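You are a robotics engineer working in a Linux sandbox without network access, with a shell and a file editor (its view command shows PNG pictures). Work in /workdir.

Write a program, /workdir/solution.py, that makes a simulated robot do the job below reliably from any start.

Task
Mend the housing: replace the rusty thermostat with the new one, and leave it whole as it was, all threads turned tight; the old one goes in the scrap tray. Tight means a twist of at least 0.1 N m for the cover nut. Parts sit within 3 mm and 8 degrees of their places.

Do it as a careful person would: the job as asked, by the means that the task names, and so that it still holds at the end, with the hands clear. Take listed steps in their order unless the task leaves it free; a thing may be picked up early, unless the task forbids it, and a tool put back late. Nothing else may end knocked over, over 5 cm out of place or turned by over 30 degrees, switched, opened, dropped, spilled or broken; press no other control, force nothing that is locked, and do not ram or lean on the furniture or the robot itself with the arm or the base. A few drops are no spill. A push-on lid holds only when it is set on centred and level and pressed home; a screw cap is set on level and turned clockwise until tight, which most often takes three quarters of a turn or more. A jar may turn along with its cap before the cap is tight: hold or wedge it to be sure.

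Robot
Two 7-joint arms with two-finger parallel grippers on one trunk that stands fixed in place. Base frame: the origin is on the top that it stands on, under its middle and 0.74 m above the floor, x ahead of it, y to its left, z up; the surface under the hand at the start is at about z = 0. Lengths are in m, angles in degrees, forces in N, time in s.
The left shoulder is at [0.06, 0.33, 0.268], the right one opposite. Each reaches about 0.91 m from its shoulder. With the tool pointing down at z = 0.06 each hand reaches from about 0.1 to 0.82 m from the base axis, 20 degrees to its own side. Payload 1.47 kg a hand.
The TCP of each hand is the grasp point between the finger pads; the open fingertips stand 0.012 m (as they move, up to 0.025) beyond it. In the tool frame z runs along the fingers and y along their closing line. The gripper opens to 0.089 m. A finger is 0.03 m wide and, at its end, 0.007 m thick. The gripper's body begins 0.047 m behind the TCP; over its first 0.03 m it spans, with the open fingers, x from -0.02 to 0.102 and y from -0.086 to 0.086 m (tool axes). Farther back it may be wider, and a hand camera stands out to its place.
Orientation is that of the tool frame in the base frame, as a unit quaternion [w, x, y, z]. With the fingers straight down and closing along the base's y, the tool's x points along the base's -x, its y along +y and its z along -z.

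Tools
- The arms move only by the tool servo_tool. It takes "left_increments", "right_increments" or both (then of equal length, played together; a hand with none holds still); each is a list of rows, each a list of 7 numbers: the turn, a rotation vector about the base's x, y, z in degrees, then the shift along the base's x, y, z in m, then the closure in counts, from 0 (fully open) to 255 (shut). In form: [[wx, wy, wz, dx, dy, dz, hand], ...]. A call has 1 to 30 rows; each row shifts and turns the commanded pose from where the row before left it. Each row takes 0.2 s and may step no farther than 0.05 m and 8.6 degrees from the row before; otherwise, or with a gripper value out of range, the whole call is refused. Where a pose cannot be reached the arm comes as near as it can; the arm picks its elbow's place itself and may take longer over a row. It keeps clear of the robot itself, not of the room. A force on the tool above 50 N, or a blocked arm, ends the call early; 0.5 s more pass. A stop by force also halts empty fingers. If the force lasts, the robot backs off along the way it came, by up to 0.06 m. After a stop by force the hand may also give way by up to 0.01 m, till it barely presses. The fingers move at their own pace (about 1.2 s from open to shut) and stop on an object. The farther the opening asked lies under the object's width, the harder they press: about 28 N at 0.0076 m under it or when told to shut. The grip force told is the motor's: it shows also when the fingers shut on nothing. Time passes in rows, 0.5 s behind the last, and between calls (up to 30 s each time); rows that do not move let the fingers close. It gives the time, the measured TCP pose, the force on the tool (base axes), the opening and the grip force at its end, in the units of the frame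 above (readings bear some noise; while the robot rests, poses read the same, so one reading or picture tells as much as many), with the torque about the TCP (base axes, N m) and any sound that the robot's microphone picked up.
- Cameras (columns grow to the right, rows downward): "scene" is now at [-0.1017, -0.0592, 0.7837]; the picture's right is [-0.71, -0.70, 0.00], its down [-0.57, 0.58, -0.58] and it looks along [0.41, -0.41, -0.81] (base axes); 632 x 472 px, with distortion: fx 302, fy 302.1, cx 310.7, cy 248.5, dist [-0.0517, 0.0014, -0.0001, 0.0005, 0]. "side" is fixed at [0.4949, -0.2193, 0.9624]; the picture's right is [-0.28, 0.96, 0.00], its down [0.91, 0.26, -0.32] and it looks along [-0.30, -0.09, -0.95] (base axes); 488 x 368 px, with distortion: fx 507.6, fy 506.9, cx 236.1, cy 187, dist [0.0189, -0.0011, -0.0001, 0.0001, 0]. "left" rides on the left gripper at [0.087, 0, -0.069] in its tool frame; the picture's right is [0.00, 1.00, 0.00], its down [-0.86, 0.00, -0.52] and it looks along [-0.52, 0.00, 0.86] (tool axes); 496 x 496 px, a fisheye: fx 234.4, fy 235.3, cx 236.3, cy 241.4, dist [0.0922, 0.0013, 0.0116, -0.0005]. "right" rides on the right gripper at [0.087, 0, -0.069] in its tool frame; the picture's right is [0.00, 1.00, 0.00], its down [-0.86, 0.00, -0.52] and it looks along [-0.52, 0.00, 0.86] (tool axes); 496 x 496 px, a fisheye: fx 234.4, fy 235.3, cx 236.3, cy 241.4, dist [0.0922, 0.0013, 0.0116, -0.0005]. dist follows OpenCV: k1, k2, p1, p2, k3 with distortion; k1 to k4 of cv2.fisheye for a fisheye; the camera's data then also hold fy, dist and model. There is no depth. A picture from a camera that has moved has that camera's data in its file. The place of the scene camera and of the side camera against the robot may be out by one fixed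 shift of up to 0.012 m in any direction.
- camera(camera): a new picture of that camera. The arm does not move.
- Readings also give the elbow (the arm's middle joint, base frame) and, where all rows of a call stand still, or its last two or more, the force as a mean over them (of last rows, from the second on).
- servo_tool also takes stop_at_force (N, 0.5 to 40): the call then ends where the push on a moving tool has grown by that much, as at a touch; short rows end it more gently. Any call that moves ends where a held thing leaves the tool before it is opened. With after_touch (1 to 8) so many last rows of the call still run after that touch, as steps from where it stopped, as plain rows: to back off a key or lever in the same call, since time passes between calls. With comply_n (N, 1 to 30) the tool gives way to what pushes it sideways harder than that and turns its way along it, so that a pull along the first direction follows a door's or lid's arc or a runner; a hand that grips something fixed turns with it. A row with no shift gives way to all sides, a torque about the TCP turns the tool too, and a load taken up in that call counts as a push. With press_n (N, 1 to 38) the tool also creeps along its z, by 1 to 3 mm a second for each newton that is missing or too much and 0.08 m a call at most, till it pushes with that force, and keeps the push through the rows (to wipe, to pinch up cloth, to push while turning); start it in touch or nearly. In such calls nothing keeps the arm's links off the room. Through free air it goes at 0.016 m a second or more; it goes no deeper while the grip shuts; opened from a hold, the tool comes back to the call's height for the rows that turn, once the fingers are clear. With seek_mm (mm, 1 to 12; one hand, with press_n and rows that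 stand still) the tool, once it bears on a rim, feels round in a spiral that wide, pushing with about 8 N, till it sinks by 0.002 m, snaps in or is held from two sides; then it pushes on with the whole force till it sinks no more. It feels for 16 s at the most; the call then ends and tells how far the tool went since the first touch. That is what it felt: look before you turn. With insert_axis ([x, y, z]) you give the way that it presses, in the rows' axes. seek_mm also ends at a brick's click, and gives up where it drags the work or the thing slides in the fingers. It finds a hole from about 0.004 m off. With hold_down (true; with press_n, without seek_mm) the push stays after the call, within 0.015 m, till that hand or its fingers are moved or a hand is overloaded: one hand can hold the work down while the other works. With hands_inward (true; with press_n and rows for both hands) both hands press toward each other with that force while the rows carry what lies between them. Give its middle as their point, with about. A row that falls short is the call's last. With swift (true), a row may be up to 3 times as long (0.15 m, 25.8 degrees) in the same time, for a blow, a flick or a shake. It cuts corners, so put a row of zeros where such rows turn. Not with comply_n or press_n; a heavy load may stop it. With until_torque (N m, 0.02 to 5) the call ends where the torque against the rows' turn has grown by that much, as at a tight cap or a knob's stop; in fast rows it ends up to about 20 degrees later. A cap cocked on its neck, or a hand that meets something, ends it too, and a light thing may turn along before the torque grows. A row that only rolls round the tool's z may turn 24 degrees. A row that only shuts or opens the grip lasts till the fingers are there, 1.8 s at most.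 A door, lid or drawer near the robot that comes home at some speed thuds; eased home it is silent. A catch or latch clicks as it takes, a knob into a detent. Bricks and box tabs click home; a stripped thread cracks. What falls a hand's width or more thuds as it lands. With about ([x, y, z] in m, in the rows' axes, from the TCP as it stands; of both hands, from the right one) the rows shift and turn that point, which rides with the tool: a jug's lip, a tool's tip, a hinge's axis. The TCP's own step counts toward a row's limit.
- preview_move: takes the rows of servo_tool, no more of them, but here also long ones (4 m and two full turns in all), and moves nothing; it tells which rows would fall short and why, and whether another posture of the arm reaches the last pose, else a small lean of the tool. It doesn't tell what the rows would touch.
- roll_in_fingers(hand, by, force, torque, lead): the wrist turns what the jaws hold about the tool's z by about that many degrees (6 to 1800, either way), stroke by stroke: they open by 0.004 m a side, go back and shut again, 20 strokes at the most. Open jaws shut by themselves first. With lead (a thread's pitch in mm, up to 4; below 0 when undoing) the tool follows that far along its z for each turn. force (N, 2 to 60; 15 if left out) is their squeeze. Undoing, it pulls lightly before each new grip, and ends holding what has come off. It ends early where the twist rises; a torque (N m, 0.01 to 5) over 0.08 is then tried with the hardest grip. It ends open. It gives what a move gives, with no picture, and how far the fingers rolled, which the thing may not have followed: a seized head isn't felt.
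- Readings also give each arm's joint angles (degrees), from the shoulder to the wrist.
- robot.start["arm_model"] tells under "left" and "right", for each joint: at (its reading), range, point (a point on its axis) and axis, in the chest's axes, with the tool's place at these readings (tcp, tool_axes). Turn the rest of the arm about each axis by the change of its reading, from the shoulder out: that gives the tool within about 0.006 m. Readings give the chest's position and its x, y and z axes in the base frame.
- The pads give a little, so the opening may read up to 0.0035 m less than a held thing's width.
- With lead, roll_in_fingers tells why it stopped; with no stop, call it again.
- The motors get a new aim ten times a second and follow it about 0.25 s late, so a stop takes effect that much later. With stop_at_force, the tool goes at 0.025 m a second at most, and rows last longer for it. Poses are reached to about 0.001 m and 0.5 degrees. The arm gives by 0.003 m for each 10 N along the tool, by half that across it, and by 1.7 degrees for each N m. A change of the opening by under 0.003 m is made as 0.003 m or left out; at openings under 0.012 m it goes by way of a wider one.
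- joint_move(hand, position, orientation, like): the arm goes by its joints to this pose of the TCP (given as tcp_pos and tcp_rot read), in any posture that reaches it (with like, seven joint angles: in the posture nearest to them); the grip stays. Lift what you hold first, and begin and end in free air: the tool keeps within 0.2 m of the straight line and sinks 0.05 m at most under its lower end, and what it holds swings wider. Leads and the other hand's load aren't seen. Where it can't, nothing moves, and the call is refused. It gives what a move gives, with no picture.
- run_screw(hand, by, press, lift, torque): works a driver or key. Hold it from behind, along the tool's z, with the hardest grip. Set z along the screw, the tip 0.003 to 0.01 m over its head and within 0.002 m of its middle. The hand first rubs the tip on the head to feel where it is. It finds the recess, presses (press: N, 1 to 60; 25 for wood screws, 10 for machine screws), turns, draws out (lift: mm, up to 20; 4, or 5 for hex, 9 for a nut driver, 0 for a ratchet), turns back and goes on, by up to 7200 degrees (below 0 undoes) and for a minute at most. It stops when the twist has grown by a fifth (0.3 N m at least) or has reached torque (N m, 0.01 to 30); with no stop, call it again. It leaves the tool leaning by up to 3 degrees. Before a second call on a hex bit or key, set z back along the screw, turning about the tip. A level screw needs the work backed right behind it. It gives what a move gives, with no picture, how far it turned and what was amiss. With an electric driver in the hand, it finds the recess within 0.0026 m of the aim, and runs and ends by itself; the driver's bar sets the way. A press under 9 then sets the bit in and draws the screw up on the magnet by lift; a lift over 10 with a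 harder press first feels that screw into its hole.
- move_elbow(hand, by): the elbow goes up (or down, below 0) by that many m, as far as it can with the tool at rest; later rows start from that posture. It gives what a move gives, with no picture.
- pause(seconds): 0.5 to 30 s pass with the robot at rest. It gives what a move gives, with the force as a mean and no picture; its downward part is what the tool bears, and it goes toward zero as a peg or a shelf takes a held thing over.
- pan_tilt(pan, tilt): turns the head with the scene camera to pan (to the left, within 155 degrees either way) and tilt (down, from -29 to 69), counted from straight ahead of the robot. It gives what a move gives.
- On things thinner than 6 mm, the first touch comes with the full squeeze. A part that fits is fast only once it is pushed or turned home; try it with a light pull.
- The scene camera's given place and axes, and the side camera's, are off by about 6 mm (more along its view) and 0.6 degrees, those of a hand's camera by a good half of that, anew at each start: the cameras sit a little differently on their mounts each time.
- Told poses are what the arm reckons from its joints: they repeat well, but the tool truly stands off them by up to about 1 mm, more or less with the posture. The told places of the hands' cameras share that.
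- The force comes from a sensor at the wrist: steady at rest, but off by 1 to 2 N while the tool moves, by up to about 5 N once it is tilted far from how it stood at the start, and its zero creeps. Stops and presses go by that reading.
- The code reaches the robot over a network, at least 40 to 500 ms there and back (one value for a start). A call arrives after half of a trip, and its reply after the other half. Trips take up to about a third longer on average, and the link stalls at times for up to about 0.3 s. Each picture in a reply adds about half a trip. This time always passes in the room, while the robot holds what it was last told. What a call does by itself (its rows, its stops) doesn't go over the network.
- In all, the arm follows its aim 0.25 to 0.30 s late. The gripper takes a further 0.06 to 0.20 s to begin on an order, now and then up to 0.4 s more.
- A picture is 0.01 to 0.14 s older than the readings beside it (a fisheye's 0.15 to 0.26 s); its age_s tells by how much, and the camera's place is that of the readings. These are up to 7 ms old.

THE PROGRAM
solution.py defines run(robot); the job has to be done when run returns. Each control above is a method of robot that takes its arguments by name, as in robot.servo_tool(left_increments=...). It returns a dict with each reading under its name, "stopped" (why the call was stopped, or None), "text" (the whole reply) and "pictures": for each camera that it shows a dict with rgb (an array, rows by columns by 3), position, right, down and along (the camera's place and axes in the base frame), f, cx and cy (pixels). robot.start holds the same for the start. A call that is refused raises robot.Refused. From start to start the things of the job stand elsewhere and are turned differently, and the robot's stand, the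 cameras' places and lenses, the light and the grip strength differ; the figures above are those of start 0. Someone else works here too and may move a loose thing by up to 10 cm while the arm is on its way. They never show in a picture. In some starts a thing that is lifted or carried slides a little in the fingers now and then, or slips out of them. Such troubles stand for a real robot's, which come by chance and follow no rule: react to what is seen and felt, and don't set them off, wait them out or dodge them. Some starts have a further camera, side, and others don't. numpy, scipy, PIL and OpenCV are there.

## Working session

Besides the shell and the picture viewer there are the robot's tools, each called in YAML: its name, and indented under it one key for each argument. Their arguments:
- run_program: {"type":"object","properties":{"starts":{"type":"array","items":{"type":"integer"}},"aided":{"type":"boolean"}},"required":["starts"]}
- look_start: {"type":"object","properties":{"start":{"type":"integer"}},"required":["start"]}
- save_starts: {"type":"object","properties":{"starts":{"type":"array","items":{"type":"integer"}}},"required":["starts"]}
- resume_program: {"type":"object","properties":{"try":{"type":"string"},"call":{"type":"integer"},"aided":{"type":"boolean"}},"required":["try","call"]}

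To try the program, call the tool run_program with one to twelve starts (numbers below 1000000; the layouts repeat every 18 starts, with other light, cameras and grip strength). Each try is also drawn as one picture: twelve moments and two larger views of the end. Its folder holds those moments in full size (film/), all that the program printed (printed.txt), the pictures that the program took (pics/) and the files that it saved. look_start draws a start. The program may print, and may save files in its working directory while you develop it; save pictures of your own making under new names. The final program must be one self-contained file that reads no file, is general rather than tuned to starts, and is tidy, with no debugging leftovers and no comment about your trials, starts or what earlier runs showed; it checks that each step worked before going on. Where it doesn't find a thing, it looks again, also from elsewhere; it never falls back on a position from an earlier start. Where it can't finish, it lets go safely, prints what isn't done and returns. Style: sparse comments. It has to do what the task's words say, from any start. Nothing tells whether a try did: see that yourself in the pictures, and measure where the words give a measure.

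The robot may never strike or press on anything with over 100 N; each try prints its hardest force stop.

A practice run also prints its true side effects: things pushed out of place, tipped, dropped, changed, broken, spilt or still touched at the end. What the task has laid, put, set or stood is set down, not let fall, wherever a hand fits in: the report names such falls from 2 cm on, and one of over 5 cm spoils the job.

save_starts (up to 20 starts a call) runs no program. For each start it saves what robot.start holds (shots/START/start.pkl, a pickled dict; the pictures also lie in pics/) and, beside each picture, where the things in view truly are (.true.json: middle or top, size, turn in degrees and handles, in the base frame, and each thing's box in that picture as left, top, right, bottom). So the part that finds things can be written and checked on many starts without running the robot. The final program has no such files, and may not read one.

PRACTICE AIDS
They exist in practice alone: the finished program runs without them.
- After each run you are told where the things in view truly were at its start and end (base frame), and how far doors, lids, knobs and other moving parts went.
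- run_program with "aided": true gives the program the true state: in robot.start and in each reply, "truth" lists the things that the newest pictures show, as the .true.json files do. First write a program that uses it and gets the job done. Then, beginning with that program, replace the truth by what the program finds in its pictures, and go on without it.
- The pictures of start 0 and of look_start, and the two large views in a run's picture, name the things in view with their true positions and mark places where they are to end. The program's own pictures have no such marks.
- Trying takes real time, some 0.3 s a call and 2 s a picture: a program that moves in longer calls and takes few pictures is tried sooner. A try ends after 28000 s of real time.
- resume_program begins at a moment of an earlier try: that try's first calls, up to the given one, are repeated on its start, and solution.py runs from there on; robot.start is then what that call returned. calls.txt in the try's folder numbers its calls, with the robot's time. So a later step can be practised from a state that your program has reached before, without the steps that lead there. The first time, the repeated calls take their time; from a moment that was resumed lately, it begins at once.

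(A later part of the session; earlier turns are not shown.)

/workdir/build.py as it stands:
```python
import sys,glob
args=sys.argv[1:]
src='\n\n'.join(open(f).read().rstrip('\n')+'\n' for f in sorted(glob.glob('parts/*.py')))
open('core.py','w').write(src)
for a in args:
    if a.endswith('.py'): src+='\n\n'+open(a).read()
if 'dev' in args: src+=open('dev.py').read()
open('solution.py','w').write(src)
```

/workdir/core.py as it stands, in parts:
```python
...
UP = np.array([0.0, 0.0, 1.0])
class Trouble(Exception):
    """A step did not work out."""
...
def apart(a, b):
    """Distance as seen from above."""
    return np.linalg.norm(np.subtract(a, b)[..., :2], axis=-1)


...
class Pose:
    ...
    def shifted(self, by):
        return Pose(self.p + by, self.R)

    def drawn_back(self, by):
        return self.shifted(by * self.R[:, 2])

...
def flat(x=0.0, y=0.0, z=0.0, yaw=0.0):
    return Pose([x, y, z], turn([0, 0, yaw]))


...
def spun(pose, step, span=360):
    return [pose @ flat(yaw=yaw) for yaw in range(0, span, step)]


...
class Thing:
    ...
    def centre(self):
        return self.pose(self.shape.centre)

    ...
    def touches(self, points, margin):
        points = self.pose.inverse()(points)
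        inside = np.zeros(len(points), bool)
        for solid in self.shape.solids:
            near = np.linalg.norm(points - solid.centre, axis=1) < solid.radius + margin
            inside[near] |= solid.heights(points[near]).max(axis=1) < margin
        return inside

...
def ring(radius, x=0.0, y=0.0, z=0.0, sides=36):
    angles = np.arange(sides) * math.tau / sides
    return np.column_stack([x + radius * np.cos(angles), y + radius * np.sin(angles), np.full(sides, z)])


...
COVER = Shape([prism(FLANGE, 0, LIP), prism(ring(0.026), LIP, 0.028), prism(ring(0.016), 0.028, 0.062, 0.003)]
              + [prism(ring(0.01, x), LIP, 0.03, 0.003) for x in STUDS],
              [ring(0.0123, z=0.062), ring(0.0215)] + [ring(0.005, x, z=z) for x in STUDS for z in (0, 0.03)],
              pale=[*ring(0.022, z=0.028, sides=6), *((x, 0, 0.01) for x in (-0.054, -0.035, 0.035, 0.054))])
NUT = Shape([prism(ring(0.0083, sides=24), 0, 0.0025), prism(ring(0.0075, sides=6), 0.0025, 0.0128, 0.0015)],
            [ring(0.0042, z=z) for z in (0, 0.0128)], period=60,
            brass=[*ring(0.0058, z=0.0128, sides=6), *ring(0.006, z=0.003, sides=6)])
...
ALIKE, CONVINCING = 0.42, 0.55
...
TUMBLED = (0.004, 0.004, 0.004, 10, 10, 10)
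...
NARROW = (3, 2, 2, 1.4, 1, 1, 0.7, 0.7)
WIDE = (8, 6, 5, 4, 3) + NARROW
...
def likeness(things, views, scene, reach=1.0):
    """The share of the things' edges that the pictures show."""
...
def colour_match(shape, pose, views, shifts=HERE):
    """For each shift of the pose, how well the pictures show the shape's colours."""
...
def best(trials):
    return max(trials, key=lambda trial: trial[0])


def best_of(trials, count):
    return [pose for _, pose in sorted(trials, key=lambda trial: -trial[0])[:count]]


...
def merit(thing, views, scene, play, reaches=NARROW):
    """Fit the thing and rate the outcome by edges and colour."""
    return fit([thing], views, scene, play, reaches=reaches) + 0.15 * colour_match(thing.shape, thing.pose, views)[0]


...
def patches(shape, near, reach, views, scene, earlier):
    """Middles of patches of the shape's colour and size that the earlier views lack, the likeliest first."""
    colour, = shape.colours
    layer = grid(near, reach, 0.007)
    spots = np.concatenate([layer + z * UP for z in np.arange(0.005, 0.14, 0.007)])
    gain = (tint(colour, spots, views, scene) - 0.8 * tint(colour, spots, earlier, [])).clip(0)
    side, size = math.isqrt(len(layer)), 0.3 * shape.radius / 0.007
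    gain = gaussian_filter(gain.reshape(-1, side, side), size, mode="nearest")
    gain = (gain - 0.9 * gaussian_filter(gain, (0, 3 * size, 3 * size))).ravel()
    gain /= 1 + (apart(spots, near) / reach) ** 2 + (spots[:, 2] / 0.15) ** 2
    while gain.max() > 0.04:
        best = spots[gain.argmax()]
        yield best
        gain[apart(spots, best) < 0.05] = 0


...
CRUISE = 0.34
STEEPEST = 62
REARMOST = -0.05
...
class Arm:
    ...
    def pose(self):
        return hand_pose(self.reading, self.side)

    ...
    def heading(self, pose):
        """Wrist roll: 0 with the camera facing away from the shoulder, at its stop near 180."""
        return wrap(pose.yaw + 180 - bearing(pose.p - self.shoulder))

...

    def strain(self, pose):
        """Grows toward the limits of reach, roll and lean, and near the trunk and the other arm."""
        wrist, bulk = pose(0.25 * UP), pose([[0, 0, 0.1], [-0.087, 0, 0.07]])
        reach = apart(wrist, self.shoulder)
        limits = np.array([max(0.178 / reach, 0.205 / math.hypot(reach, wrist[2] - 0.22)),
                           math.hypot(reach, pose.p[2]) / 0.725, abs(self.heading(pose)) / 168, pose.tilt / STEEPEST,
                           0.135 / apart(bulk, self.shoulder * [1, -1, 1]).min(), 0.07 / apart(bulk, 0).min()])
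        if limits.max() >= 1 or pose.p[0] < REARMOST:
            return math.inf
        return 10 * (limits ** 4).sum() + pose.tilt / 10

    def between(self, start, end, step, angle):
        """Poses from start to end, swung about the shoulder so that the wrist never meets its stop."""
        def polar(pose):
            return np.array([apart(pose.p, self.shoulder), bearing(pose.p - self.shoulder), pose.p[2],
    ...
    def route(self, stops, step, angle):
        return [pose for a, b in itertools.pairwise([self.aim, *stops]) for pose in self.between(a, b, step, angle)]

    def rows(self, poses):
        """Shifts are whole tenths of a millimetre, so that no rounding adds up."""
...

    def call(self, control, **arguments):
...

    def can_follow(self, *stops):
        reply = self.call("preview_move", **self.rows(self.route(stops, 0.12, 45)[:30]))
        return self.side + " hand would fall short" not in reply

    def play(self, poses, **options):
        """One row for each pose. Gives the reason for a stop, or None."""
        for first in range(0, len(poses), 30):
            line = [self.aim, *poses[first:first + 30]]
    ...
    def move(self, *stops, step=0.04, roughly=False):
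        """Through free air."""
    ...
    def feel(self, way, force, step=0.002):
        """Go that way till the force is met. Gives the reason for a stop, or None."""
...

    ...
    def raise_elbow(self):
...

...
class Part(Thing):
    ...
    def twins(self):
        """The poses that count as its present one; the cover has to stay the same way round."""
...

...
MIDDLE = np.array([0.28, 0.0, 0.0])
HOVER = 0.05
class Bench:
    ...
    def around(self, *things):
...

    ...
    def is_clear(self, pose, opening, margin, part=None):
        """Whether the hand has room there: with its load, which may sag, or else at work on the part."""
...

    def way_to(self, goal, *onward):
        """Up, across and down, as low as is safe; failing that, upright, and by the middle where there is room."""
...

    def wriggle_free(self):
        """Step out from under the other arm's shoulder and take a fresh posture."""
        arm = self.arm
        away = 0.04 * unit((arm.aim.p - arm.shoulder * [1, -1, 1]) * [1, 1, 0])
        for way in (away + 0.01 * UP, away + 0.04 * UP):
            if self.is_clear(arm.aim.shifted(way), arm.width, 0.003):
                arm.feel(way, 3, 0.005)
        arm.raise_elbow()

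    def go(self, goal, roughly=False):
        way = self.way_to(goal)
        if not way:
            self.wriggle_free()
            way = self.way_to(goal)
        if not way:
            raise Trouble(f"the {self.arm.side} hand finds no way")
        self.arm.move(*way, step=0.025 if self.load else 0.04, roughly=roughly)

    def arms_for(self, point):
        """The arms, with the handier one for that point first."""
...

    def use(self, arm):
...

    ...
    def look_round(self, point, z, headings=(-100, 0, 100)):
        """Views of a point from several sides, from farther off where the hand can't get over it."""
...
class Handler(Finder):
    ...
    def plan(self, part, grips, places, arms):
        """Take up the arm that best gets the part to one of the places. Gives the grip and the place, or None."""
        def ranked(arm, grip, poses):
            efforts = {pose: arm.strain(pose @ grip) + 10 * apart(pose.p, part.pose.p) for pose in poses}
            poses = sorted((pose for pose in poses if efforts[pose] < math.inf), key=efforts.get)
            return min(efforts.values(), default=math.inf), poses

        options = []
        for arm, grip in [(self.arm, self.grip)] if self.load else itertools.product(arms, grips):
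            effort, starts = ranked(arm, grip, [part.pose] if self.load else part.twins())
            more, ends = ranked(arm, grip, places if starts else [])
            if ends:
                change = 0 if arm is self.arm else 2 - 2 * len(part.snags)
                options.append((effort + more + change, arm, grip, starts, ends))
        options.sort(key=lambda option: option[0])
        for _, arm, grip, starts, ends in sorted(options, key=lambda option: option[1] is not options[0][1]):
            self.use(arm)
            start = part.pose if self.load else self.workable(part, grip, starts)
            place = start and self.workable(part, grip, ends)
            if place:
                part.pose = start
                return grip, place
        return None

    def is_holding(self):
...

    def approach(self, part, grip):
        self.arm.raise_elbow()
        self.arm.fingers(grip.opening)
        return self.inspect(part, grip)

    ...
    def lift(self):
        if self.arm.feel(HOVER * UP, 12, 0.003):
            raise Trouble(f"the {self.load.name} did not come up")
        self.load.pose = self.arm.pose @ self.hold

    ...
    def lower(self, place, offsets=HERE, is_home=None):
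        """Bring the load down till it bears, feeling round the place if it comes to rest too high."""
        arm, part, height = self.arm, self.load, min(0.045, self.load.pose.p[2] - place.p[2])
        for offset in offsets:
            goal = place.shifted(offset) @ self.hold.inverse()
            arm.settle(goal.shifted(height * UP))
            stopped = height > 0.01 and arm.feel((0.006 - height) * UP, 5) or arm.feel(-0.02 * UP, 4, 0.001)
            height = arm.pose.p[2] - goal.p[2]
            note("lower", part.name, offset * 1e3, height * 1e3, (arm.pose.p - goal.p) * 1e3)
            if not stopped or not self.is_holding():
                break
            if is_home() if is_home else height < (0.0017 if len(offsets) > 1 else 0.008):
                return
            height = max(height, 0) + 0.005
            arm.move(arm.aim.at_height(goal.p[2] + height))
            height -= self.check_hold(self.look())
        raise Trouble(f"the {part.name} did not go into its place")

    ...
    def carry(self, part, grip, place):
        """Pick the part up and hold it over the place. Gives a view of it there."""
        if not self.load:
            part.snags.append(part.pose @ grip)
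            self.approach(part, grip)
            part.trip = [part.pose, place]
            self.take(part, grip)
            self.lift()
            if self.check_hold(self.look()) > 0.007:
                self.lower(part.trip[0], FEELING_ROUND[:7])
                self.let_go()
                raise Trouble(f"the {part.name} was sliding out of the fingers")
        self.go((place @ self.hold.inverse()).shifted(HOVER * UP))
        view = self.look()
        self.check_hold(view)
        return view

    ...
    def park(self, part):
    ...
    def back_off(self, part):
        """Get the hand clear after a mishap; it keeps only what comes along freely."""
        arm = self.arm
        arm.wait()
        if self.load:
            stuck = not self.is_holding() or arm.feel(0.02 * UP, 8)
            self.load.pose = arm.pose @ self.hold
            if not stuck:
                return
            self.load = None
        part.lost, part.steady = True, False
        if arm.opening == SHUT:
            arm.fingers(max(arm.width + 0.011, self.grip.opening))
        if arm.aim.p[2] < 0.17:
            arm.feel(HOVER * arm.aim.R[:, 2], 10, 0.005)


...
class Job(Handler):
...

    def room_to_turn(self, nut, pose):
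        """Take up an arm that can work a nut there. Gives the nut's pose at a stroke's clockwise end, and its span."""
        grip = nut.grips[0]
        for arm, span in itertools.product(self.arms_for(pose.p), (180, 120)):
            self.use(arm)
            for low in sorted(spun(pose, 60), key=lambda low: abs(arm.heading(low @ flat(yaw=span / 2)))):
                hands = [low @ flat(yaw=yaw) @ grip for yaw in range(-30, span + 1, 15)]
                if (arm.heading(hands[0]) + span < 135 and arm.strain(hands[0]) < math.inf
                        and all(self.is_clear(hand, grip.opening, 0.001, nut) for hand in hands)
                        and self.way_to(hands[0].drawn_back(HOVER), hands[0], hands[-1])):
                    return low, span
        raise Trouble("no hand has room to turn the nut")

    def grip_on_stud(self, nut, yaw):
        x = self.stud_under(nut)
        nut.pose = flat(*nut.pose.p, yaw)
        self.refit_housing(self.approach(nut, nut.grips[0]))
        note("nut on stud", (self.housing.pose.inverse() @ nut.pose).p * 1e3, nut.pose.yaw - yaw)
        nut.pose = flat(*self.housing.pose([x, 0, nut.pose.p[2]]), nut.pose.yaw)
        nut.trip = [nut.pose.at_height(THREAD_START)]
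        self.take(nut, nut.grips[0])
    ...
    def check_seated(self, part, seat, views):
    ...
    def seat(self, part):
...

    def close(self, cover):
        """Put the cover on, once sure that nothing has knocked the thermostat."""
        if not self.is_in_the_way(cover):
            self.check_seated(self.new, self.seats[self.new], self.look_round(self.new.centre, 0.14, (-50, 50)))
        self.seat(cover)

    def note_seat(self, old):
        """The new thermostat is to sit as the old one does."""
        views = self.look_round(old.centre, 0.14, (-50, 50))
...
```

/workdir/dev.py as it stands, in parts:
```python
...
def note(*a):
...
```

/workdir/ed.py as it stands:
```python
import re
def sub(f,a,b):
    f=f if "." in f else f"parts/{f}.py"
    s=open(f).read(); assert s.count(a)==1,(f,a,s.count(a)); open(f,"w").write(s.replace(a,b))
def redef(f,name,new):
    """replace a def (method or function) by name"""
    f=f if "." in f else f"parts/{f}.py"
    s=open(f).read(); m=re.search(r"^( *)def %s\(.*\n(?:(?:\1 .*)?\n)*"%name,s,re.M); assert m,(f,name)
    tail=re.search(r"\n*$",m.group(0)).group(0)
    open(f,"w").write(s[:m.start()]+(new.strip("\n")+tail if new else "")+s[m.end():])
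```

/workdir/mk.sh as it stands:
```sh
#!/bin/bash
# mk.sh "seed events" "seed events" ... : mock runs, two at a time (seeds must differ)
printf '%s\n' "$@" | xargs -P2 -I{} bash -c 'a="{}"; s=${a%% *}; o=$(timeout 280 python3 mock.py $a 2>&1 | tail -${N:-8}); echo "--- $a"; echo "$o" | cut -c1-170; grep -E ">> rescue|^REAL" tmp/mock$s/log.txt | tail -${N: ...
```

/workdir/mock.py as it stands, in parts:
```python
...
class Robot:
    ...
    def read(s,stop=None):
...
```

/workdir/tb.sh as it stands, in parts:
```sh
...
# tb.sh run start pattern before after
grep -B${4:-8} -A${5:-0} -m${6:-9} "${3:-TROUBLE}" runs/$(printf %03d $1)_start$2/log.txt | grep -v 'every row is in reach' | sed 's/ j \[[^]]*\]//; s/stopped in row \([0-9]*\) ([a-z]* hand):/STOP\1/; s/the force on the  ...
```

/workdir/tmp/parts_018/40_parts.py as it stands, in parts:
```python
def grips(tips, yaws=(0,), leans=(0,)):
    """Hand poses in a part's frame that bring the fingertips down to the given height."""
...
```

```bash
cd /workdir && sed -n 700,762p runs/027_start136/log.txt | grep -v 'every row is in reach' | sed 's/ j \[[^]]*\]//' | cut -c1-150 | grep -vE "camera|pause" | head -50
```

```text
549 servo l n30 g189  t 930.7 [0.0642, 0.1109, 0.3796] yaw 25.5 tilt 36.1 F [0.4, -0.4, -1.4] Tz 0.0 w 0.0224 0.0 
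550 servo l n13 g189  t 935.0 [-0.0149, 0.1475, 0.0859] yaw -8.7 tilt 42.5 F [-0.3, -0.1, -2.1] Tz 0.04 w 0.0224 0.0 
>> locate new thermostat [ 39.81 112.14  23.39] yaw -7.71 tilt 64.656 moved [ 0.3   0.7  -0.06] alike 0.646 col [0.66]
553 servo l n1 g189  t 937.6 [-0.0036, 0.1392, 0.0707] yaw -11.7 tilt 42.0 F [0.1, 0.0, -1.9] Tz 0.01 w 0.0224 0.1 
554 servo l n2 g189  t 938.8 [-0.0042, 0.1391, 0.0706] yaw -11.8 tilt 42.0 F [-0.1, -0.6, -2.3] Tz 0.08 w 0.0224 0.2 
555 servo l n11 g189 {'stop_at_force': 5} t 941.7 [0.0123, 0.1271, 0.0483] yaw -11.8 tilt 42.0 F [0.2, -0.4, -1.8] Tz 0.03 w 0.0224 0.1 
556 servo l n1 g255  t 943.2 [0.0122, 0.1271, 0.0484] yaw -11.8 tilt 42.0 F [0.1, -0.3, -1.5] Tz 0.05 w 0.0119 27.7 
      T new (0.039, 0.111, 0.023) 73.0 64
558 servo l n17 g255 {'stop_at_force': 12} t 948.4 [0.0122, 0.1275, 0.098] yaw -11.8 tilt 42.0 F [-0.2, -0.1, -2.9] Tz 0.03 w 0.0119 27.6 
      T new (0.039, 0.111, 0.073) 73.0 64
>> hold new thermostat 0.849 0.674 [-0.78  0.26  0.02] [-0.3   1.11 -0.67]
561 servo l n9 g255 {'stop_at_force': 3} t 952.7 [0.009, 0.1673, 0.1084] yaw -11.8 tilt 41.9 F [0.1, -0.2, -2.9] Tz 0.03 w 0.0119 27.8 
      T new (0.035, 0.151, 0.083) 73.0 64
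562 servo l n12 g255 {'stop_at_force': 3} t 955.8 [0.0042, 0.2067, 0.1478] yaw -11.9 tilt 41.9 F [0.1, -0.3, -3.0] Tz 0.03 w 0.0119 27.8 
      T new (0.031, 0.191, 0.123) 73.0 64
563 move_ l  {'by': 0.2} t 957.0 [0.0041, 0.2067, 0.1478] yaw -11.9 tilt 41.9 F [0.3, -0.3, -3.0] Tz 0.02 w 0.0119 28.0 left hand out of reach, approa
      T new (0.03, 0.191, 0.123) 73.0 64
      T new (0.031, 0.191, 0.123) 73.0 64
565 servo l n30 g255  t 964.4 [0.2844, 0.0691, 0.1981] yaw 97.2 tilt 0.4 F [-0.3, -0.3, -0.9] Tz 0.01 w 0.0119 28.1 
      T new (0.285, 0.074, 0.153) -173.0 20
566 servo l n19 g255  t 968.9 [0.2504, -0.02, 0.1465] yaw -178.5 tilt 23.9 F [-0.4, 0.0, -1.2] Tz 0.02 w 0.0119 28.0 
      T new (0.267, -0.02, 0.099) -88.0 3
>> hold new thermostat 0.536 0.259 [  9.3   -0.08 -21.04] [ 0.69 -2.01  1.53]
569 servo l n1 g255  t 971.3 [0.2462, -0.0201, 0.1458] yaw -180.0 tilt 26.2 F [-0.5, -0.4, -0.9] Tz 0.04 w 0.0119 28.1 
      T new (0.265, -0.02, 0.099) -90.0 5
570 servo l n2 g255  t 972.4 [0.2466, -0.0202, 0.1459] yaw -180.0 tilt 26.2 F [-0.5, -0.5, -0.9] Tz 0.04 w 0.0119 28.0 
571 servo l n11 g255 {'stop_at_force': 5} t 975.3 [0.2467, -0.0209, 0.1252] yaw -180.0 tilt 26.2 F [-0.4, -0.5, -0.6] Tz 0.04 w 0.0119 28.3 
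      T new (0.265, -0.021, 0.079) -90.0 5
572 servo l n20 g255 {'stop_at_force': 4} t 980.0 [0.2465, -0.0204, 0.1053] yaw 179.5 tilt 26.2 F [-1.0, 0.7, 0.8] Tz 0.06 w 0.0119 28.2 
      T new (0.265, -0.02, 0.059) -90.0 6
>> lower new thermostat [0. 0. 0.] -13.345 [  0.09   0.14 -13.35]
>> TROUBLE the new thermostat did not go into its place
## Trying to seat the new thermostat: the new thermostat did not go into its place
574 servo l n10 g255 {'stop_at_force': 8} t 983.9 [0.2459, -0.0209, 0.1248] yaw 179.5 tilt 26.2 F [-0.4, -0.5, -1.1] Tz 0.05 w 0.0119 28.0 
      T new (0.264, -0.021, 0.078) -90.0 5
>> STEP set the new thermostat down
577 servo l n18 g255  t 988.6 [0.3446, 0.23, 0.1361] yaw -121.8 tilt 26.0 F [-0.6, -0.6, 1.3] Tz 0.0 w 0.0119 27.8 
      T new (0.355, 0.245, 0.089) -31.0 5
      T new (0.354, 0.245, 0.09) -31.0 5
>> hold new thermostat 0.524 0.511 [ 0.18 -0.    0.12] [-0.56 -0.2  -1.14]
>> park 3 43
580 servo l n1 g255  t 991.1 [0.3444, 0.2298, 0.1306] yaw -121.8 tilt 26.0 F [-0.9, -1.0, 1.3] Tz -0.01 w 0.0119 27.8 
      T new (0.355, 0.245, 0.084) -31.0 5
581 servo l n20 g255 {'stop_at_force': 5} t 995.8 [0.3443, 0.2295, 0.091] yaw -121.8 tilt 26.0 F [-0.3, -0.8, 0.9] Tz 0.03 w 0.0119 28.1 
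      T new (0.354, 0.245, 0.045) -31.0 5
582 servo l n20 g255 {'stop_at_force': 4} t 1000.5 [0.3443, 0.2293, 0.0714] yaw -121.8 tilt 26.0 F [-0.4, -0.5, 0.9] Tz 0.0 w 0.0119 28.2 
      T new (0.354, 0.245, 0.025) -31.0 5
>> lower new thermostat [0. 0. 0.] -14.245 [ -0.34  -0.33 -14.25]
>> TROUBLE the new thermostat did not go into its place
## Trying to set the new thermostat down: the new thermostat did not go into its place
```

```bash
cd /workdir && for f in runs/02[2-7]*/log.txt; do grep -B4 "TROUBLE the .* did not come up" $f | grep -E "^[0-9]+ servo . n17|TROUBLE" | paste - - | sed "s|^|$(echo $f | cut -c6-8,15-17) |" | sed 's/ j \[[^]]*\]//; s/{.stop_at_force.: 12}//; s/ Tz [^ ]*//; s/servo . n17 g255//; s/stopped in row//; s/([a-z]* hand): the//; s/; the commanded.*TROUBLE//; s/did not come up//' | cut -c1-190; done
```

```text
0228/l 266   t 427.5 [0.2637, -0.0196, 0.1277] yaw -179.9 tilt 11.9 F [0.2, -0.2, 0.2] w 0.0 22.9  12  held thing left the tool the rusty thermostat 
0228/l 386   t 637.4 [0.26, -0.0133, 0.1177] yaw -62.9 tilt 35.2 F [-0.4, -0.1, 0.2] w 0.0003 1.0  10  held thing left the tool the rusty thermostat 
023113 293   t 532.9 [0.2642, -0.0198, 0.1266] yaw -179.5 tilt 11.8 F [-0.1, -0.2, -0.3] w 0.0 22.8  12  held thing left the tool the rusty thermostat 
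023121 479   t 809.7 [0.288, 0.1066, 0.1079] yaw -117.8 tilt 13.5 F [-0.3, -0.7, 0.7] w 0.0 22.7  17  held thing left the tool the new thermostat 
024125 290   t 542.8 [0.2637, -0.0198, 0.1442] yaw -179.7 tilt 12.3 F [-0.4, 0.6, -0.6] w 0.0 20.3  17  held thing left the tool the rusty thermostat 
024131 596   t 1030.6 [0.0833, -0.2301, 0.0665] yaw -137.6 tilt 25.1 F [0.6, -1.4, -1.2] w 0.0121 23.4  5  force on the tool changed by as much as was asked the new thermostat 
024133 726   t 1163.4 [0.2598, -0.1796, 0.0784] yaw -60.8 tilt 0.2 F [0.4, -0.2, 0.6] w 0.0 19.8  7  held thing left the tool the new thermostat 
024133 846   t 1410.3 [0.3824, -0.229, 0.1049] yaw 179.9 tilt 0.3 F [1.2, 0.1, 0.2] w 0.0 1.4  17  held thing left the tool the cover 
024133 1177   t 1997.1 [0.3547, -0.1842, 0.0677] yaw 121.8 tilt 26.4 F [1.3, -0.7, 0.5] w 0.0 18.8  13  held thing left the tool the nut 
02446/ 1066   t 2243.3 [0.2601, -0.0203, 0.0653] yaw 89.9 tilt 25.2 F [-3.7, -2.1, -0.4] w 0.0691 27.9 stops so far: 1, the hardest at 56 N |  2  force on the tool changed by as much as was 
02446/ 1153   t 2426.4 [0.2601, -0.0206, 0.0643] yaw 90.0 tilt 24.4 F [-0.7, -1.1, -0.5] w 0.0691 27.0 stops so far: 1, the hardest at 56 N |  2  force on the tool changed by as much as was 
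02446/ 1242   t 2616.0 [0.26, -0.021, 0.0648] yaw 90.0 tilt 24.5 F [3.7, 1.2, -0.4] w 0.0691 28.3 stops so far: 1, the hardest at 56 N |  2  force on the tool changed by as much as was asked
025127 520   t 853.5 [0.3547, -0.1434, 0.0301] yaw -73.3 tilt 48.0 F [1.0, -1.5, 0.3] w 0.0131 27.7 stops so far: 1, the hardest at 50 N |  2  force on the tool passed its limit at 50 N (the
025128 578   t 1145.2 [0.2598, -0.0203, 0.0647] yaw 89.8 tilt 24.8 F [0.8, 0.2, 0.9] w 0.0693 27.7  3  force on the tool changed by as much as was asked the cover 
025128 668   t 1350.9 [0.2597, -0.0211, 0.0655] yaw 90.1 tilt 23.5 F [1.1, -0.6, 1.3] w 0.0693 27.6  3  force on the tool changed by as much as was asked the cover 
025128 756   t 1554.4 [0.2597, -0.0212, 0.0651] yaw 90.0 tilt 23.8 F [0.5, 0.1, 1.8] w 0.0693 27.7  3  force on the tool changed by as much as was asked the cover 
025128 843   t 1755.1 [0.2599, -0.0209, 0.0654] yaw 89.8 tilt 25.2 F [-0.6, -0.2, 1.6] w 0.0693 28.6  3  force on the tool changed by as much as was asked the cover 
025128 930   t 1952.9 [0.2599, -0.0201, 0.0654] yaw 89.8 tilt 25.1 F [1.0, 1.7, 2.0] w 0.0693 27.3  3  force on the tool changed by as much as was asked the cover 
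025131 288   t 497.3 [0.2656, -0.0199, 0.1327] yaw -179.8 tilt 11.9 F [0.3, -0.6, 0.6] w 0.0 18.8  13  held thing left the tool the rusty thermostat 
027135 443   t 791.2 [0.2155, -0.3236, 0.0857] yaw -159.6 tilt 0.9 F [-0.6, -0.1, -0.3] w 0.0209 1.6 hardest press of base, trunk or arm so far: 42 N | stops so far: 1 |  17  held thing left
027136 297   t 524.6 [0.3251, -0.1064, 0.1115] yaw -121.3 tilt 10.9 F [-0.1, 0.4, -0.2] w 0.0 1.3  17  held thing left the tool the cover 
027136 678   t 1173.1 [0.4104, -0.3602, 0.0954] yaw 146.9 tilt 0.0 F [-0.4, 1.2, -0.2] w 0.0 1.3  14  held thing left the tool the cover 
027136 731   t 1281.9 [0.4094, -0.362, 0.1051] yaw 147.5 tilt 0.1 F [-0.3, 1.0, -0.5] w 0.0 2.0  17  held thing left the tool the cover 
027137 399   t 696.8 [0.3798, -0.2692, 0.0906] yaw -180.0 tilt 0.2 F [-0.1, -0.1, 0.2] w 0.0 11.9  13  held thing left the tool the cover 
027138 493   t 844.0 [0.3503, -0.1594, 0.0956] yaw -166.0 tilt 0.4 F [-0.3, 0.0, -0.1] w 0.0 8.3  14  held thing left the tool the cover 
027141 258   t 495.6 [0.2102, -0.0703, 0.116] yaw 149.6 tilt 0.1 F [0.4, -0.6, -0.7] w 0.0318 27.6  3  force on the tool changed by as much as was asked the cover 
027143 414   t 670.3 [0.3462, 0.0593, 0.0804] yaw 174.8 tilt 0.3 F [0.4, -0.8, -0.1] w 0.0 23.1  8  held thing left the tool the new thermostat 
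```

```bash
cd /workdir && cat > tmp/e1.py <<'EOF'
import sys; sys.path.insert(0,'/workdir')
from ed import *
redef('30_arm','can_follow','''
    def can_follow(self, *stops):
        """A preview only checks the ends of its rows, so they are as short as one call allows."""
        routes = (self.route(stops, 0.01 * size, 3 * size) for size in itertools.count(3))
        reply = self.call("preview_move", **self.rows(next(poses for poses in routes if len(poses) <= 30)))
        return self.side + " hand would fall short" not in reply
''')
redef('30_arm','strain','''
    def strain(self, pose):
        """Grows toward the limits of reach, roll and lean, and near the trunk and the other arm."""
        wrist, bulk = pose(0.25 * UP), pose([[0, 0, 0.1], [-0.087, 0, 0.07]])
        reach = apart(wrist, self.shoulder)
        straightness = max(0.0, apart(pose.p, self.shoulder) - reach) / 0.25
        limits = np.array([max(0.178 / reach, 0.205 / math.hypot(reach, wrist[2] - 0.22)),
                           math.hypot(reach, pose.p[2]) / 0.725, abs(self.heading(pose)) / 168,
                           max(pose.tilt / STEEPEST, straightness / 0.62),
                           0.135 / apart(bulk, self.shoulder * [1, -1, 1]).min(), 0.07 / apart(bulk, 0).min()])
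        if limits.max() >= 1 or pose.p[0] < REARMOST:
            return math.inf
        return 10 * (limits ** 4).sum() + pose.tilt / 10
''')
redef('50_bench','wriggle_free','''
    def wriggle_free(self):
        """Take a short step toward the open middle, and a fresh posture."""
        def is_open(end):
            poses = arm.between(arm.aim, end, 0.015, 10)[1:]
            return all(self.is_clear(pose, arm.width, 0.003) for pose in poses) and arm.can_follow(end)

        arm = self.arm
        ends = [arm.aim.shifted(way) for rise in (0, 0.03) for way in ring(0.04, z=rise, sides=12)]
        ends.sort(key=lambda end: np.linalg.norm(end.p - MIDDLE - CRUISE * UP))
        if end := next(filter(is_open, ends), None):
            arm.feel(end.p - arm.aim.p, 4, 0.005)
        arm.raise_elbow()
''')
redef('50_bench','go','''
    def go(self, goal, roughly=False):
        for _ in range(5):
            if way := self.way_to(goal):
                return self.arm.move(*way, step=0.025 if self.load else 0.04, roughly=roughly)
            self.wriggle_free()
        raise Trouble(f"the {self.arm.side} hand finds no way")
''')
sub('60_handler','effort, starts = ranked(arm, grip, [part.pose] if self.load else part.twins())','effort, starts = (0, [part.pose]) if self.load else ranked(arm, grip, part.twins())')
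sub('60_handler','stuck = not self.is_holding() or arm.feel(0.02 * UP, 8)','stuck = not self.is_holding() or arm.aim.p[2] < 0.22 and arm.feel(0.02 * UP, 8)')
sub('60_handler','''            part.snags.append(part.pose @ grip)
''','')
sub('60_handler','''    def approach(self, part, grip):
''','''    def approach(self, part, grip):
        part.snags.append(part.pose @ grip)
''')
sub('60_handler','arm.feel(-0.02 * UP, 4, 0.001)','arm.feel(-0.03 * UP, 4, 0.001)')
redef('70_job','room_to_turn','''
    def room_to_turn(self, nut, pose):
        """Take up an arm that can work a nut there. Gives the nut's pose at a stroke's clockwise end, and its span."""
        def has_snagged(choice):
            _, span, low = choice
            return any(nut.has_snagged(low @ flat(yaw=yaw) @ grip) for yaw in (0, span))

        grip = nut.grips[0]
        choices = [(arm, span, low) for arm, span in itertools.product(self.arms_for(pose.p), (180, 120))
                   for low in sorted(spun(pose, 60), key=lambda low: abs(arm.heading(low @ flat(yaw=span / 2))))]
        for arm, span, low in sorted(choices, key=has_snagged):
            hands = [low @ flat(yaw=yaw) @ grip for yaw in range(-30, span + 1, 15)]
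            if (arm.heading(hands[0]) + span < 135 and arm.strain(hands[0]) < math.inf
                    and all(self.is_clear(hand, grip.opening, 0.001, nut) for hand in hands)):
                self.use(arm)
                first, last = (hands[i].drawn_back(HOVER) for i in (0, -1))
                if self.way_to(first, hands[0], hands[-1]) and self.way_to(last, first):
                    return low, span
        raise Trouble("no hand has room to turn the nut")
''')
redef('70_job','close','''
    def close(self, cover):
        """Put the cover on, once sure that nothing has knocked the thermostat."""
        if apart(cover.centre, self.new.centre) < 0.06:
            self.park(cover)
        self.check_seated(self.new, self.seats[self.new], self.look_round(self.new.centre, 0.14, (-50, 50)))
        self.seat(cover)
''')
sub('25_stray','(apart(spots, near) / reach) ** 2','(apart(spots, near) / min(reach, 0.16)) ** 2')
EOF
python3 tmp/e1.py && python3 build.py && timeout 250 python3 tmp/n143.py; grep -n "STEP\|TROUBLE\|lead\|recognise\|FORCED" runs/027_start143/log.txt | sed -n '/FORCED nut/,$p' | head -40 | cut -c1-120
```

```text
[array([0.448, 0.18 , 0.012]), array([ 0.385, -0.051,  0.012]), array([0.301, 0.257, 0.138]), array([0.287, 0.334, 0.068]), array([0.266, 0.39 , 0.012]), array([0.623, 0.026, 0.131])]
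[(np.float64(0.01), np.float64(0.52)), (np.float64(0.83), np.float64(0.52)), (np.float64(0.36), np.float64(0.42)), (np.float64(0.0), np.float64(0.02)), (np.float64(0.0), np.float64(0.02)), (np.float64(0.0), np.float64(0.04)), (np.float64(0.0), np.float64(0.02))]
[(np.float64(0.0), np.float64(0.0)), (np.float64(0.61), np.float64(0.34)), (np.float64(0.7), np.float64(0.31)), (np.float64(0.8), np.float64(0.32)), (np.float64(0.26), np.float64(0.29)), (np.float64(0.0), np.float64(0.0)), (np.float64(0.0), np.float64(0.0))]
150:>> FORCED nut [380.05 -89.91  99.32] 10.014
155:>> TROUBLE forced drop
160:>> STEP find the nut
174:>> recognise nut [382.71 -90.23  76.16] 4.621 0.0
175:>> lead [401.4   -6.57  19.  ] False
189:>> recognise nut [404.21  -4.98   6.91] 97.325 0.734
190:>> STEP take a nut off
308:>> STEP take the cover off
349:>> STEP put the rusty thermostat in the scrap tray
386:>> FORCED rusty thermostat [ 151.22 -167.42  169.45] 1.908
393:>> TROUBLE forced drop
398:>> STEP find the rusty thermostat
442:>> recognise rusty thermostat [ 149.34 -168.57  133.73] 14.866 0.0
443:>> lead [ 128.12 -164.5    33.  ] False
469:>> recognise rusty thermostat [ 130.51 -157.93   28.38] 0.648 0.745
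470:>> STEP put the rusty thermostat in the scrap tray
508:>> STEP seat the new thermostat
527:>> TROUBLE the new thermostat did not come up
532:>> STEP find the new thermostat
546:>> recognise new thermostat [345.83  59.01  24.25] 0.806 0.893
547:>> lead [345.83  59.01  24.25] True
561:>> recognise new thermostat [345.99  59.03  24.62] 0.134 0.888
562:>> STEP seat the new thermostat
589:>> FORCED new thermostat [279.21  -5.55 166.6 ] 9.919
595:>> TROUBLE forced drop
600:>> STEP find the new thermostat
614:>> recognise new thermostat [282.1   -6.99 128.33] 5.492 0.0
615:>> lead [ 447.94 -320.8    33.  ] False
632:>> recognise new thermostat [ 449.54 -343.28   22.79] 65.44 0.729
633:>> STEP seat the new thermostat
689:>> recognise new thermostat [439.21 180.35  23.39] 0.836 0.874
690:>> lead [439.21 180.35  23.39] True
704:>> recognise new thermostat [439.35 180.4   24.14] 0.709 0.916
748:>> STEP put the cover back on
791:>> FORCED cover [260.26 -19.12 191.8 ] 20.054
798:>> TROUBLE forced drop
802:>> STEP find the cover
816:>> recognise cover [259.76 -22.74  85.75] 4.717 0.417
817:>> lead [85.43  2.07 12.  ] False
831:>> recognise cover [91.88 -7.49 25.27] 109.612 0.838
```

```bash
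cd /workdir && cat > tmp/e2.py <<'EOF'
import sys; sys.path.insert(0,'/workdir')
from ed import *
redef('55_finder','recognise','''
    def is_something_else(self, thing, scene):
        """Whether what looks like a part is another part, the housing's body, or a nut that has been there all along."""
        if any(np.linalg.norm(thing.centre - other.centre) < 0.012 for other in scene if other in self.parts):
            return True
        if thing.shape is NUT and apart(thing.centre, self.housing.pose.p) > 0.12:
            return any(colour_match(NUT, thing.pose, [view])[0] > 0.5 and likeness([thing], [view], []) > 0.2
                       for view in self.first_views)
        return thing.shape is COVER and self.housing.touches(thing.centre[None], 0)[0]

    def recognise(self, part, poses, views):
        """The best fit of the part from any of the poses, or None where it is not there."""
        def trial(start):
            thing = Thing(part.shape, start)
            score = merit(thing, views, scene, TUMBLED, NARROW if part.shape is NUT else WIDE[2:])
            rests = -0.004 < thing.foot < (0.125 if apart(thing.centre, self.housing.pose.p) < 0.07 else 0.04)
            shows = likeness([thing], views, []) > 0.6 * ALIKE and colour_match(part.shape, thing.pose, views)[0] > 0.2
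            return score if rests and shows and not self.is_something_else(thing, scene) else 0.0, thing.pose

        scene = self.around(part)
        starts = (pose @ flat(yaw=yaw) for pose in best_of(map(trial, poses), 3) for yaw in (-20, -7, 0, 7, 20))
        score, pose = best(map(trial, starts))
        note("recognise", part.name, pose(part.shape.centre) * 1e3, pose.tilt, score)
        return pose if score > CONVINCING else None
''')
EOF
python3 tmp/e2.py
cat > build.py <<'EOF'
import sys,glob,re
args=sys.argv[1:]
src='\n\n'.join(open(f).read().rstrip('\n')+'\n' for f in sorted(glob.glob('parts/*.py')))
open('core.py','w').write(src)
if not args: src=re.sub(r'(?m)^ *note\(.*\n','',src)
for a in args:
    if a.endswith('.py'): src+='\n\n'+open(a).read()
if 'dev' in args: src+=open('dev.py').read()
open('solution.py','w').write(src)
EOF
python3 build.py dev; head -30 mock.py; N=4 ./mk.sh "0" "14" "9 drop3:2" "15 move3"
```

```text
"""Crude kinematic stand-in for the robot (development only). usage: mock.py seed [events]"""
import os,sys; os.environ['OMP_NUM_THREADS']='1'; os.environ['OPENBLAS_NUM_THREADS']='1'
sys.path.insert(0,'/workdir')
from truths import truth
seed=int(sys.argv[1]); EV=sys.argv[2:]
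T={t['name']:t for t in truth(seed%18)+truth(seed%18+18)+truth(seed%18+36)}
os.makedirs('/workdir/tmp/mock%d'%seed,exist_ok=True); os.chdir('/workdir/tmp/mock%d'%seed)
import solution as M
from solution import *
cv2.setNumThreads(1)
rng=np.random.default_rng(seed)
def bare(t,others,m): return not any(Thing(t.shape,t.pose).meets(o,m) for o in others) and not any(o.touches(t.centre[None],m)[0] for o in others)
COLS=[Thing(Shape([prism(ring(r),0,h,.01)]),flat(x,y)) for x,y,r,h in((.06,.33,.063,.33),(.06,-.33,.063,.33),(0,0,.05,.11))]
if seed<18:
    H=flat(*T['outlet cover']['centre'][:2],0,-90)
    g=lambda n,dy=0:flat(*T[n]['centre'][:2],0,T[n]['yaw']+dy)
    tray=Thing(TRAY,g('scrap tray')); leaf=Thing(LEAFLET,g('thermostat housing leaflet')); new=Thing(NEW,g('new thermostat',90).at_height(max(0,T['new thermostat']['foot_top_z'][0])))
    housing=Thing(HOUSING,H); rack=Thing(RACK,flat(H.p[0]+.015,H.p[1]+.165))
else:
    while True:
        H=flat(rng.choice([.21,.26,.26,.31]),rng.choice([-.32,-.27,-.22,-.17,-.12,-.07,-.02,.03,.08]),0,-90)
        if apart(H.p,[.06,-.33,0])>=.199: break
    housing=Thing(HOUSING,H); rack=Thing(RACK,flat(H.p[0]+.015,H.p[1]+.165)); got=[housing,rack]+COLS
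    def put(shape,f,m):
        while True:
            t=Thing(shape,f())
            if t.pose.p[0]>.07 and min(apart(t.pose.p,c.pose.p) for c in COLS)>.13 and apart(t.pose.p,COLS[1].pose.p)>.15 and bare(t,got,m): got.append(t); return t
    leaf=put(LEAFLET,lambda:flat(H.p[0]+rng.uniform(.22,.31),H.p[1]+rng.uniform(-.08,.08),0,rng.uniform(-110,-70)),.01)
    tray=put(TRAY,lambda:flat(H.p[0]+rng.uniform(-.15,.08),H.p[1]+rng.uniform(-.25,-.03),0,rng.uniform(-125,-55)),.005)
    new=put(NEW,lambda:flat(H.p[0]+rng.uniform(-.18,.11),H.p[1]+rng.uniform(-.12,.27),0,rng.uniform(0,360)),.002)
--- 0
The thermostat is replaced and the housing is closed tight.
MOCK 0 [] OK t 737
REAL 32 CPU 32 MB 326
--- 9 drop3:2
  File "/workdir/mock.py", line 16, in <lambda>
    g=lambda n,dy=0:flat(*T[n]['centre'][:2],0,T[n]['yaw']+dy)
                          ~^^^
KeyError: 'scrap tray'
--- 14
The thermostat is replaced and the housing is closed tight.
MOCK 14 [] OK t 852
REAL 36 CPU 36 MB 337
--- 15 move3
Trying to put a nut back on and turn it tight: no hand can get at the nut
Stopped: could not put a nut back on and turn it tight
Not done: put a nut back on and turn it tight
MOCK 15 ['move3'] ('FAIL', [True, np.True_, False, True], array([ 0.21, -0.07,  0.  ]), array([ 0.24, -0.24,  0.  ]), array([ 0.21, -0.07,  0.03])) t 1001
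>> rescue nut 0.64 56
>> rescue nut 0.964 56
>> rescue nut 1.363 63
REAL 148 CPU 145 MB 436
```

```bash
cd /workdir && sed -n 30,120p mock.py | cut -c1-260; grep -nE "^>> (STEP|TROUBLE|locate nut|rescue)|MOVE" tmp/mock15/log.txt | head -30 | cut -c1-120
```

```text
    new=put(NEW,lambda:flat(H.p[0]+rng.uniform(-.18,.11),H.p[1]+rng.uniform(-.12,.27),0,rng.uniform(0,360)),.002)
cover=Thing(COVER,H@flat(z=.062)); old=Thing(OLD,H@flat(z=.033,yaw=90)); nuts=[Thing(NUT,H@flat(x,0,.092,30)) for x in STUDS]
parts=[cover,old,new]+nuts; world=[housing,rack,tray,leaf]+parts
NAME={id(COVER):'outlet cover',id(OLD):'rusty thermostat',id(NEW):'new thermostat',id(NUT):'cover nut',id(TRAY):'scrap tray'}
K=np.array([[234.4,0,236.3],[0,235.3,241.4],[0,0,1]]); DI=np.array([0.0922,0.0013,0.0116,-0.0005])
uv=np.stack(np.meshgrid(np.arange(496.),np.arange(496.)),-1).reshape(-1,2); q=(uv-K[:2,2])/[234.4,235.3]; rd=np.linalg.norm(q,axis=1)
th=np.linspace(0,1.5,500); th=np.interp(rd,th*(1+DI[0]*th**2+DI[1]*th**4+DI[2]*th**6+DI[3]*th**8),th)
RAYS=np.c_[unit(q)*np.sin(th)[:,None],np.cos(th)]
BASE={id(HOUSING):(170,170,168),id(COVER):(185,183,180),id(NUT):(200,165,70),id(NEW):(215,180,80),id(OLD):(95,52,32),id(TRAY):(200,50,48),id(RACK):(130,132,138),id(LEAFLET):(225,218,205)}
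def render(cam):
    d=RAYS@cam.R.T; t=np.where(d[:,2]<-.01,-cam.p[2]/np.minimum(d[:,2],-.01),9); P=cam.p+d*t[:,None]
    im=np.where(((P[:,0]>-.04)&(P[:,0]<.7)&(abs(P[:,1])<.8))[:,None],np.array([190,145,100])*(1+.04*np.sin(P[:,:1]*200)),np.array([150,150,145.]))
    for o in world+COLS:
        e=o.pose.inverse()(cam.p); c=o.centre-cam.p; I=np.flatnonzero(c@c-(d@c)**2<o.shape.radius**2); dl=d[I]@o.pose.R
        for k,s in enumerate(o.shape.solids):
            c=s.centre-e; j=np.flatnonzero(c@c-(dl@c)**2<s.radius**2); i=I[j]
            if not len(i): continue
            den=dl[j]@s.planes[:,:3].T; x=-s.heights(e)/np.where(den==0,1e-12,den)
            en=np.where(den<0,x,-9); f=en.argmax(1); en=en.max(1); hit=(en<np.where(den>0,x,9).min(1))&(en>0)&(en<t[i]+1e-6)
            i,j,f,en=i[hit],j[hit],f[hit],en[hit]; t[i]=en; p=e+dl[j]*en[:,None]; n=s.planes[f,:3]
            col=np.tile(np.array((70,100,150) if o is housing and k==0 else BASE.get(id(o.shape),(230,230,232)),float),(len(i),1))
            for x,y,z,r in {id(COVER):[(0,0,.062,.0123),(.048,0,.03,.005),(-.048,0,.03,.005)],id(NUT):[(0,0,.013,.0042),(0,0,0,.0042)],id(HOUSING):[(0,0,.062,.028)],id(RACK):[(.034,0,.032,.0175),(-.034,0,.032,.0175)]}.get(id(o.shape),[]):
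                col[(abs(p[:,2]-z)<1e-5)&(np.hypot(p[:,0]-x,p[:,1]-y)<r)]=25
            if o.shape in(NEW,OLD): col[np.hypot(p[:,0],p[:,1])>.0236]=30
            im[i]=col*(.68+.3*(n@o.pose.R.T)@[.5,.4,.9])[:,None]*(1-.12*(k%2))
    im=cv2.GaussianBlur(im.reshape(496,496,3),(0,0),.7)+rng.normal(0,1.5,(496,496,3))
    return im.clip(0,255).astype(np.uint8)
def onstud(o,tol=.0013):
    return o.shape is NUT and o.pose.tilt<10 and min(apart(o.pose.p,H([x,0,0])) for x in STUDS)<tol and .09<o.pose.p[2]
def sink(o):
    p=o.pose.p; d=apart(p,H.p)
    if o.shape is NUT and onstud(o,.008): return (.0997 if onstud(o) else .1012)-p[2]
    if o is cover and d<.02: return (.062 if d<.0012 and abs(wrap(o.pose.yaw+90,180))<1.5 else .101)-p[2]
    if o in(old,new) and d<.01: return (.033 if d<.0018 else .036)-p[2]
    c=o.centre*[1,1,0]+[0,0,.003]
    return max([0]+[z for t,z in((tray,.004),(housing,.008),(rack,.032)) if t.touches(c[None],0)[0]])-o.foot
def rest(o,tilt=None):
    if onstud(o) and o.pose.p[2]<.0998: return
    c=o.centre; t=o.pose.tilt
    tilts={id(NUT):(0,95,180),id(COVER):(0,107)}.get(id(o.shape),(0,66,125))
    tilt=min(tilts,key=lambda x:abs(x-t)) if tilt is None else tilts[tilt%len(tilts)]
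    R=turn([0,0,bearing(o.pose.lean)])@turn([tilt,0,0]) if tilt else turn([0,0,o.pose.yaw])
    o.pose=Pose(c-R@o.shape.centre,R); o.pose=o.pose.shifted(sink(o)*UP)
def scatter(o,r):
    p0=o.pose
    for _ in range(500):
        o.pose=p0.shifted(np.r_[rng.uniform(-r,r,2),0])
        o.pose=o.pose.shifted(-o.foot*UP)
        if o.pose.p[0]>.08 and bare(o,[x for x in world+COLS if x is not o],.004): return
class Robot:
    class Refused(Exception): pass
    def __init__(s):
        s.h={'left':flat(.38,.08,.32),'right':flat(.38,-.3,.34)}; s.w={k:.0888 for k in s.h}; s.g=dict(s.w); s.held={k:None for k in s.h}; s.t=0; s.carries=0; s.grasps=0; s.done=set()
        s.m={k:nudge(np.r_[rng.normal(0,.0025,3),rng.normal(0,.2,3)]) for k in s.h}; s.start=s.read()
    def read(s,stop=None):
        r=dict(time=round(s.t,1),stopped=stop,text=stop or 'time',truth=[dict(name=NAME[id(o.shape)],centre=o.centre.round(4).tolist(),yaw=round(o.pose.yaw),tilt=round(o.pose.tilt)) for o in parts+[tray]])
        for k,h in s.h.items():
            x,y,z,w=Rotation.from_matrix(h.R@TOOL_IN_HAND).as_quat()
            r.update({k+'_tcp_pos':h.p.round(4).tolist(),k+'_tcp_rot':[w,x,y,z],k+'_grip_width':round(s.w[k],4),k+'_finger_force':0,k+'_ft_force':[0,0,0],k+'_joint angles':[],
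              k+'_wrist_torque':[0,0,round(max(0,min(.28,(.092-s.held[k][0].pose.p[2])/PITCH*360*.04)),2) if s.held[k] and onstud(s.held[k][0]) else 0]})
        return r
    def bad(s,k,h):
        sh=np.array([.06,.33 if k=='left' else -.33,0]); cam=h([-.1,0,.06]); o='left' if k=='right' else 'right'
        if not .18<apart(h(.25*UP),sh)<.71: return 'reach'
        if abs(wrap(h.yaw+180-bearing(h(.25*UP)-sh)))>178: return 'wrist'
        if min(apart(p,sh*[1,-1,1]) for p in(cam,h.p))<.14 or apart(h.p,s.h[o].p)<.2: return 'other arm'
        if apart(cam,sh)<.09: return 'itself'
        if h.p[2]<.1 and min(apart(p,[.02,0,0]) for p in(cam,h.p))<.07: return 'trunk'
    def step(s,h,r): return Pose(h.p+r[3:6],turn(r[:3])@h.R)
    def preview_move(s,**k):
        (key,rows),=k.items(); k=key.split('_')[0]; h=s.h[k]; s.t+=.2; assert 0<len(rows)<=30
        assert sum(np.linalg.norm(r[:3]) for r in rows)<720
        for r in rows:
            h=s.step(h,r); b=s.bad(k,h)
            if b: return {k+' hand would fall short':b,'text':b}
        return {'text':'ok'}
    def pause(s,seconds): s.t+=seconds; return s.read()
    def move_elbow(s,hand,by): s.t+=1; return s.read()
    def camera(s,camera):
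        told=s.h[camera]@Pose([-.087,0,.0703],TOOL_IN_HAND@Rotation.from_matrix(np.array([[0,1,0],[-.857,0,-.516],[-.516,0,.857]]).T).as_matrix())
        return dict(s.read(),pictures={camera:dict(rgb=render(told@s.m[camera]),position=told.p,right=told.R[:,0],down=told.R[:,1],along=told.R[:,2],f=234.4,fy=235.3,cx=236.3,cy=241.4,dist=DI)})
    def event(s,kind,n):
        for e in EV:
            if e.split(':')[0]==kind+str(n) and e not in s.done: s.done.add(e); note('EVENT',e); return e.split(':')+['0']
    def servo_tool(s,stop_at_force=None,until_torque=None,**k):
        (key,rows),=k.items(); k=key.split('_')[0]; assert 0<len(rows)<=30; s.t+=.7
        for r in rows:
            roll=np.linalg.norm(np.cross(r[:3],s.h[k].R[:,2]))<.3 and np.linalg.norm(r[3:6])<.001
            assert np.linalg.norm(r[3:6])<=.05 and np.linalg.norm(r[:3])<=(24 if roll else 8.6) and 0<=r[6]<=255,r
            s.t+=.2; g=.0888*(1-r[6]/255); h0=s.h[k]; h=s.step(h0,r)
            if g>.001:
47:>> STEP take a nut off
56:>> locate nut [ 209.97 -118.07   98.4 ] yaw -0.583 tilt 0.0 moved [ 0.02 -0.06 -0.  ] alike 0.589 col [0.92]
161:>> locate nut [320.07 -29.99   6.4 ] yaw 149.717 tilt 0.0 moved [0.07 0.01 0.  ] alike 0.512 col [0.92]
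162:>> STEP take a nut off
171:>> locate nut [210.05 -21.98  98.4 ] yaw -0.225 tilt 0.0 moved [-0.05  0.02 -0.  ] alike 0.606 col [0.92]
276:>> locate nut [350.05 -90.03   6.4 ] yaw 119.496 tilt 0.0 moved [ 0.05 -0.03  0.  ] alike 0.548 col [0.92]
277:>> STEP take the cover off
315:>> STEP put the rusty thermostat in the scrap tray
362:>> STEP seat the new thermostat
409:>> STEP put the cover back on
459:>> STEP put a nut back on and turn it tight
470:>> locate nut [320.06 -29.96   6.4 ] yaw 149.946 tilt 0.0 moved [-0.01  0.03  0.  ] alike 0.513 col [0.92]
507:>> locate nut [ 210.07 -118.1   105.47] yaw 179.915 tilt 0.0 moved [ 0.03 -0.03  0.  ] alike 0.498 col [0.92]
592:>> locate nut [ 210.08 -118.14   98.4 ] yaw 111.642 tilt 0.0 moved [ 0.06 -0.01  0.  ] alike 0.597 col [0.92]
594:>> STEP put a nut back on and turn it tight
605:>> locate nut [350.09 -90.02   6.4 ] yaw 119.941 tilt 0.0 moved [0.04 0.   0.  ] alike 0.544 col [0.92]
611:>> TROUBLE the fingers did not get hold of the nut
616:>> STEP find the nut
646:>> STEP put a nut back on and turn it tight
649:>> rescue nut 0.725 62
650:>> TROUBLE no hand can get at the nut
654:>> STEP find the nut
684:>> STEP put a nut back on and turn it tight
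687:>> rescue nut 0.875 61
688:>> TROUBLE no hand can get at the nut
692:>> STEP find the nut
722:>> STEP put a nut back on and turn it tight
725:>> rescue nut 1.669 59
726:>> TROUBLE no hand can get at the nut
730:>> STEP find the nut
```

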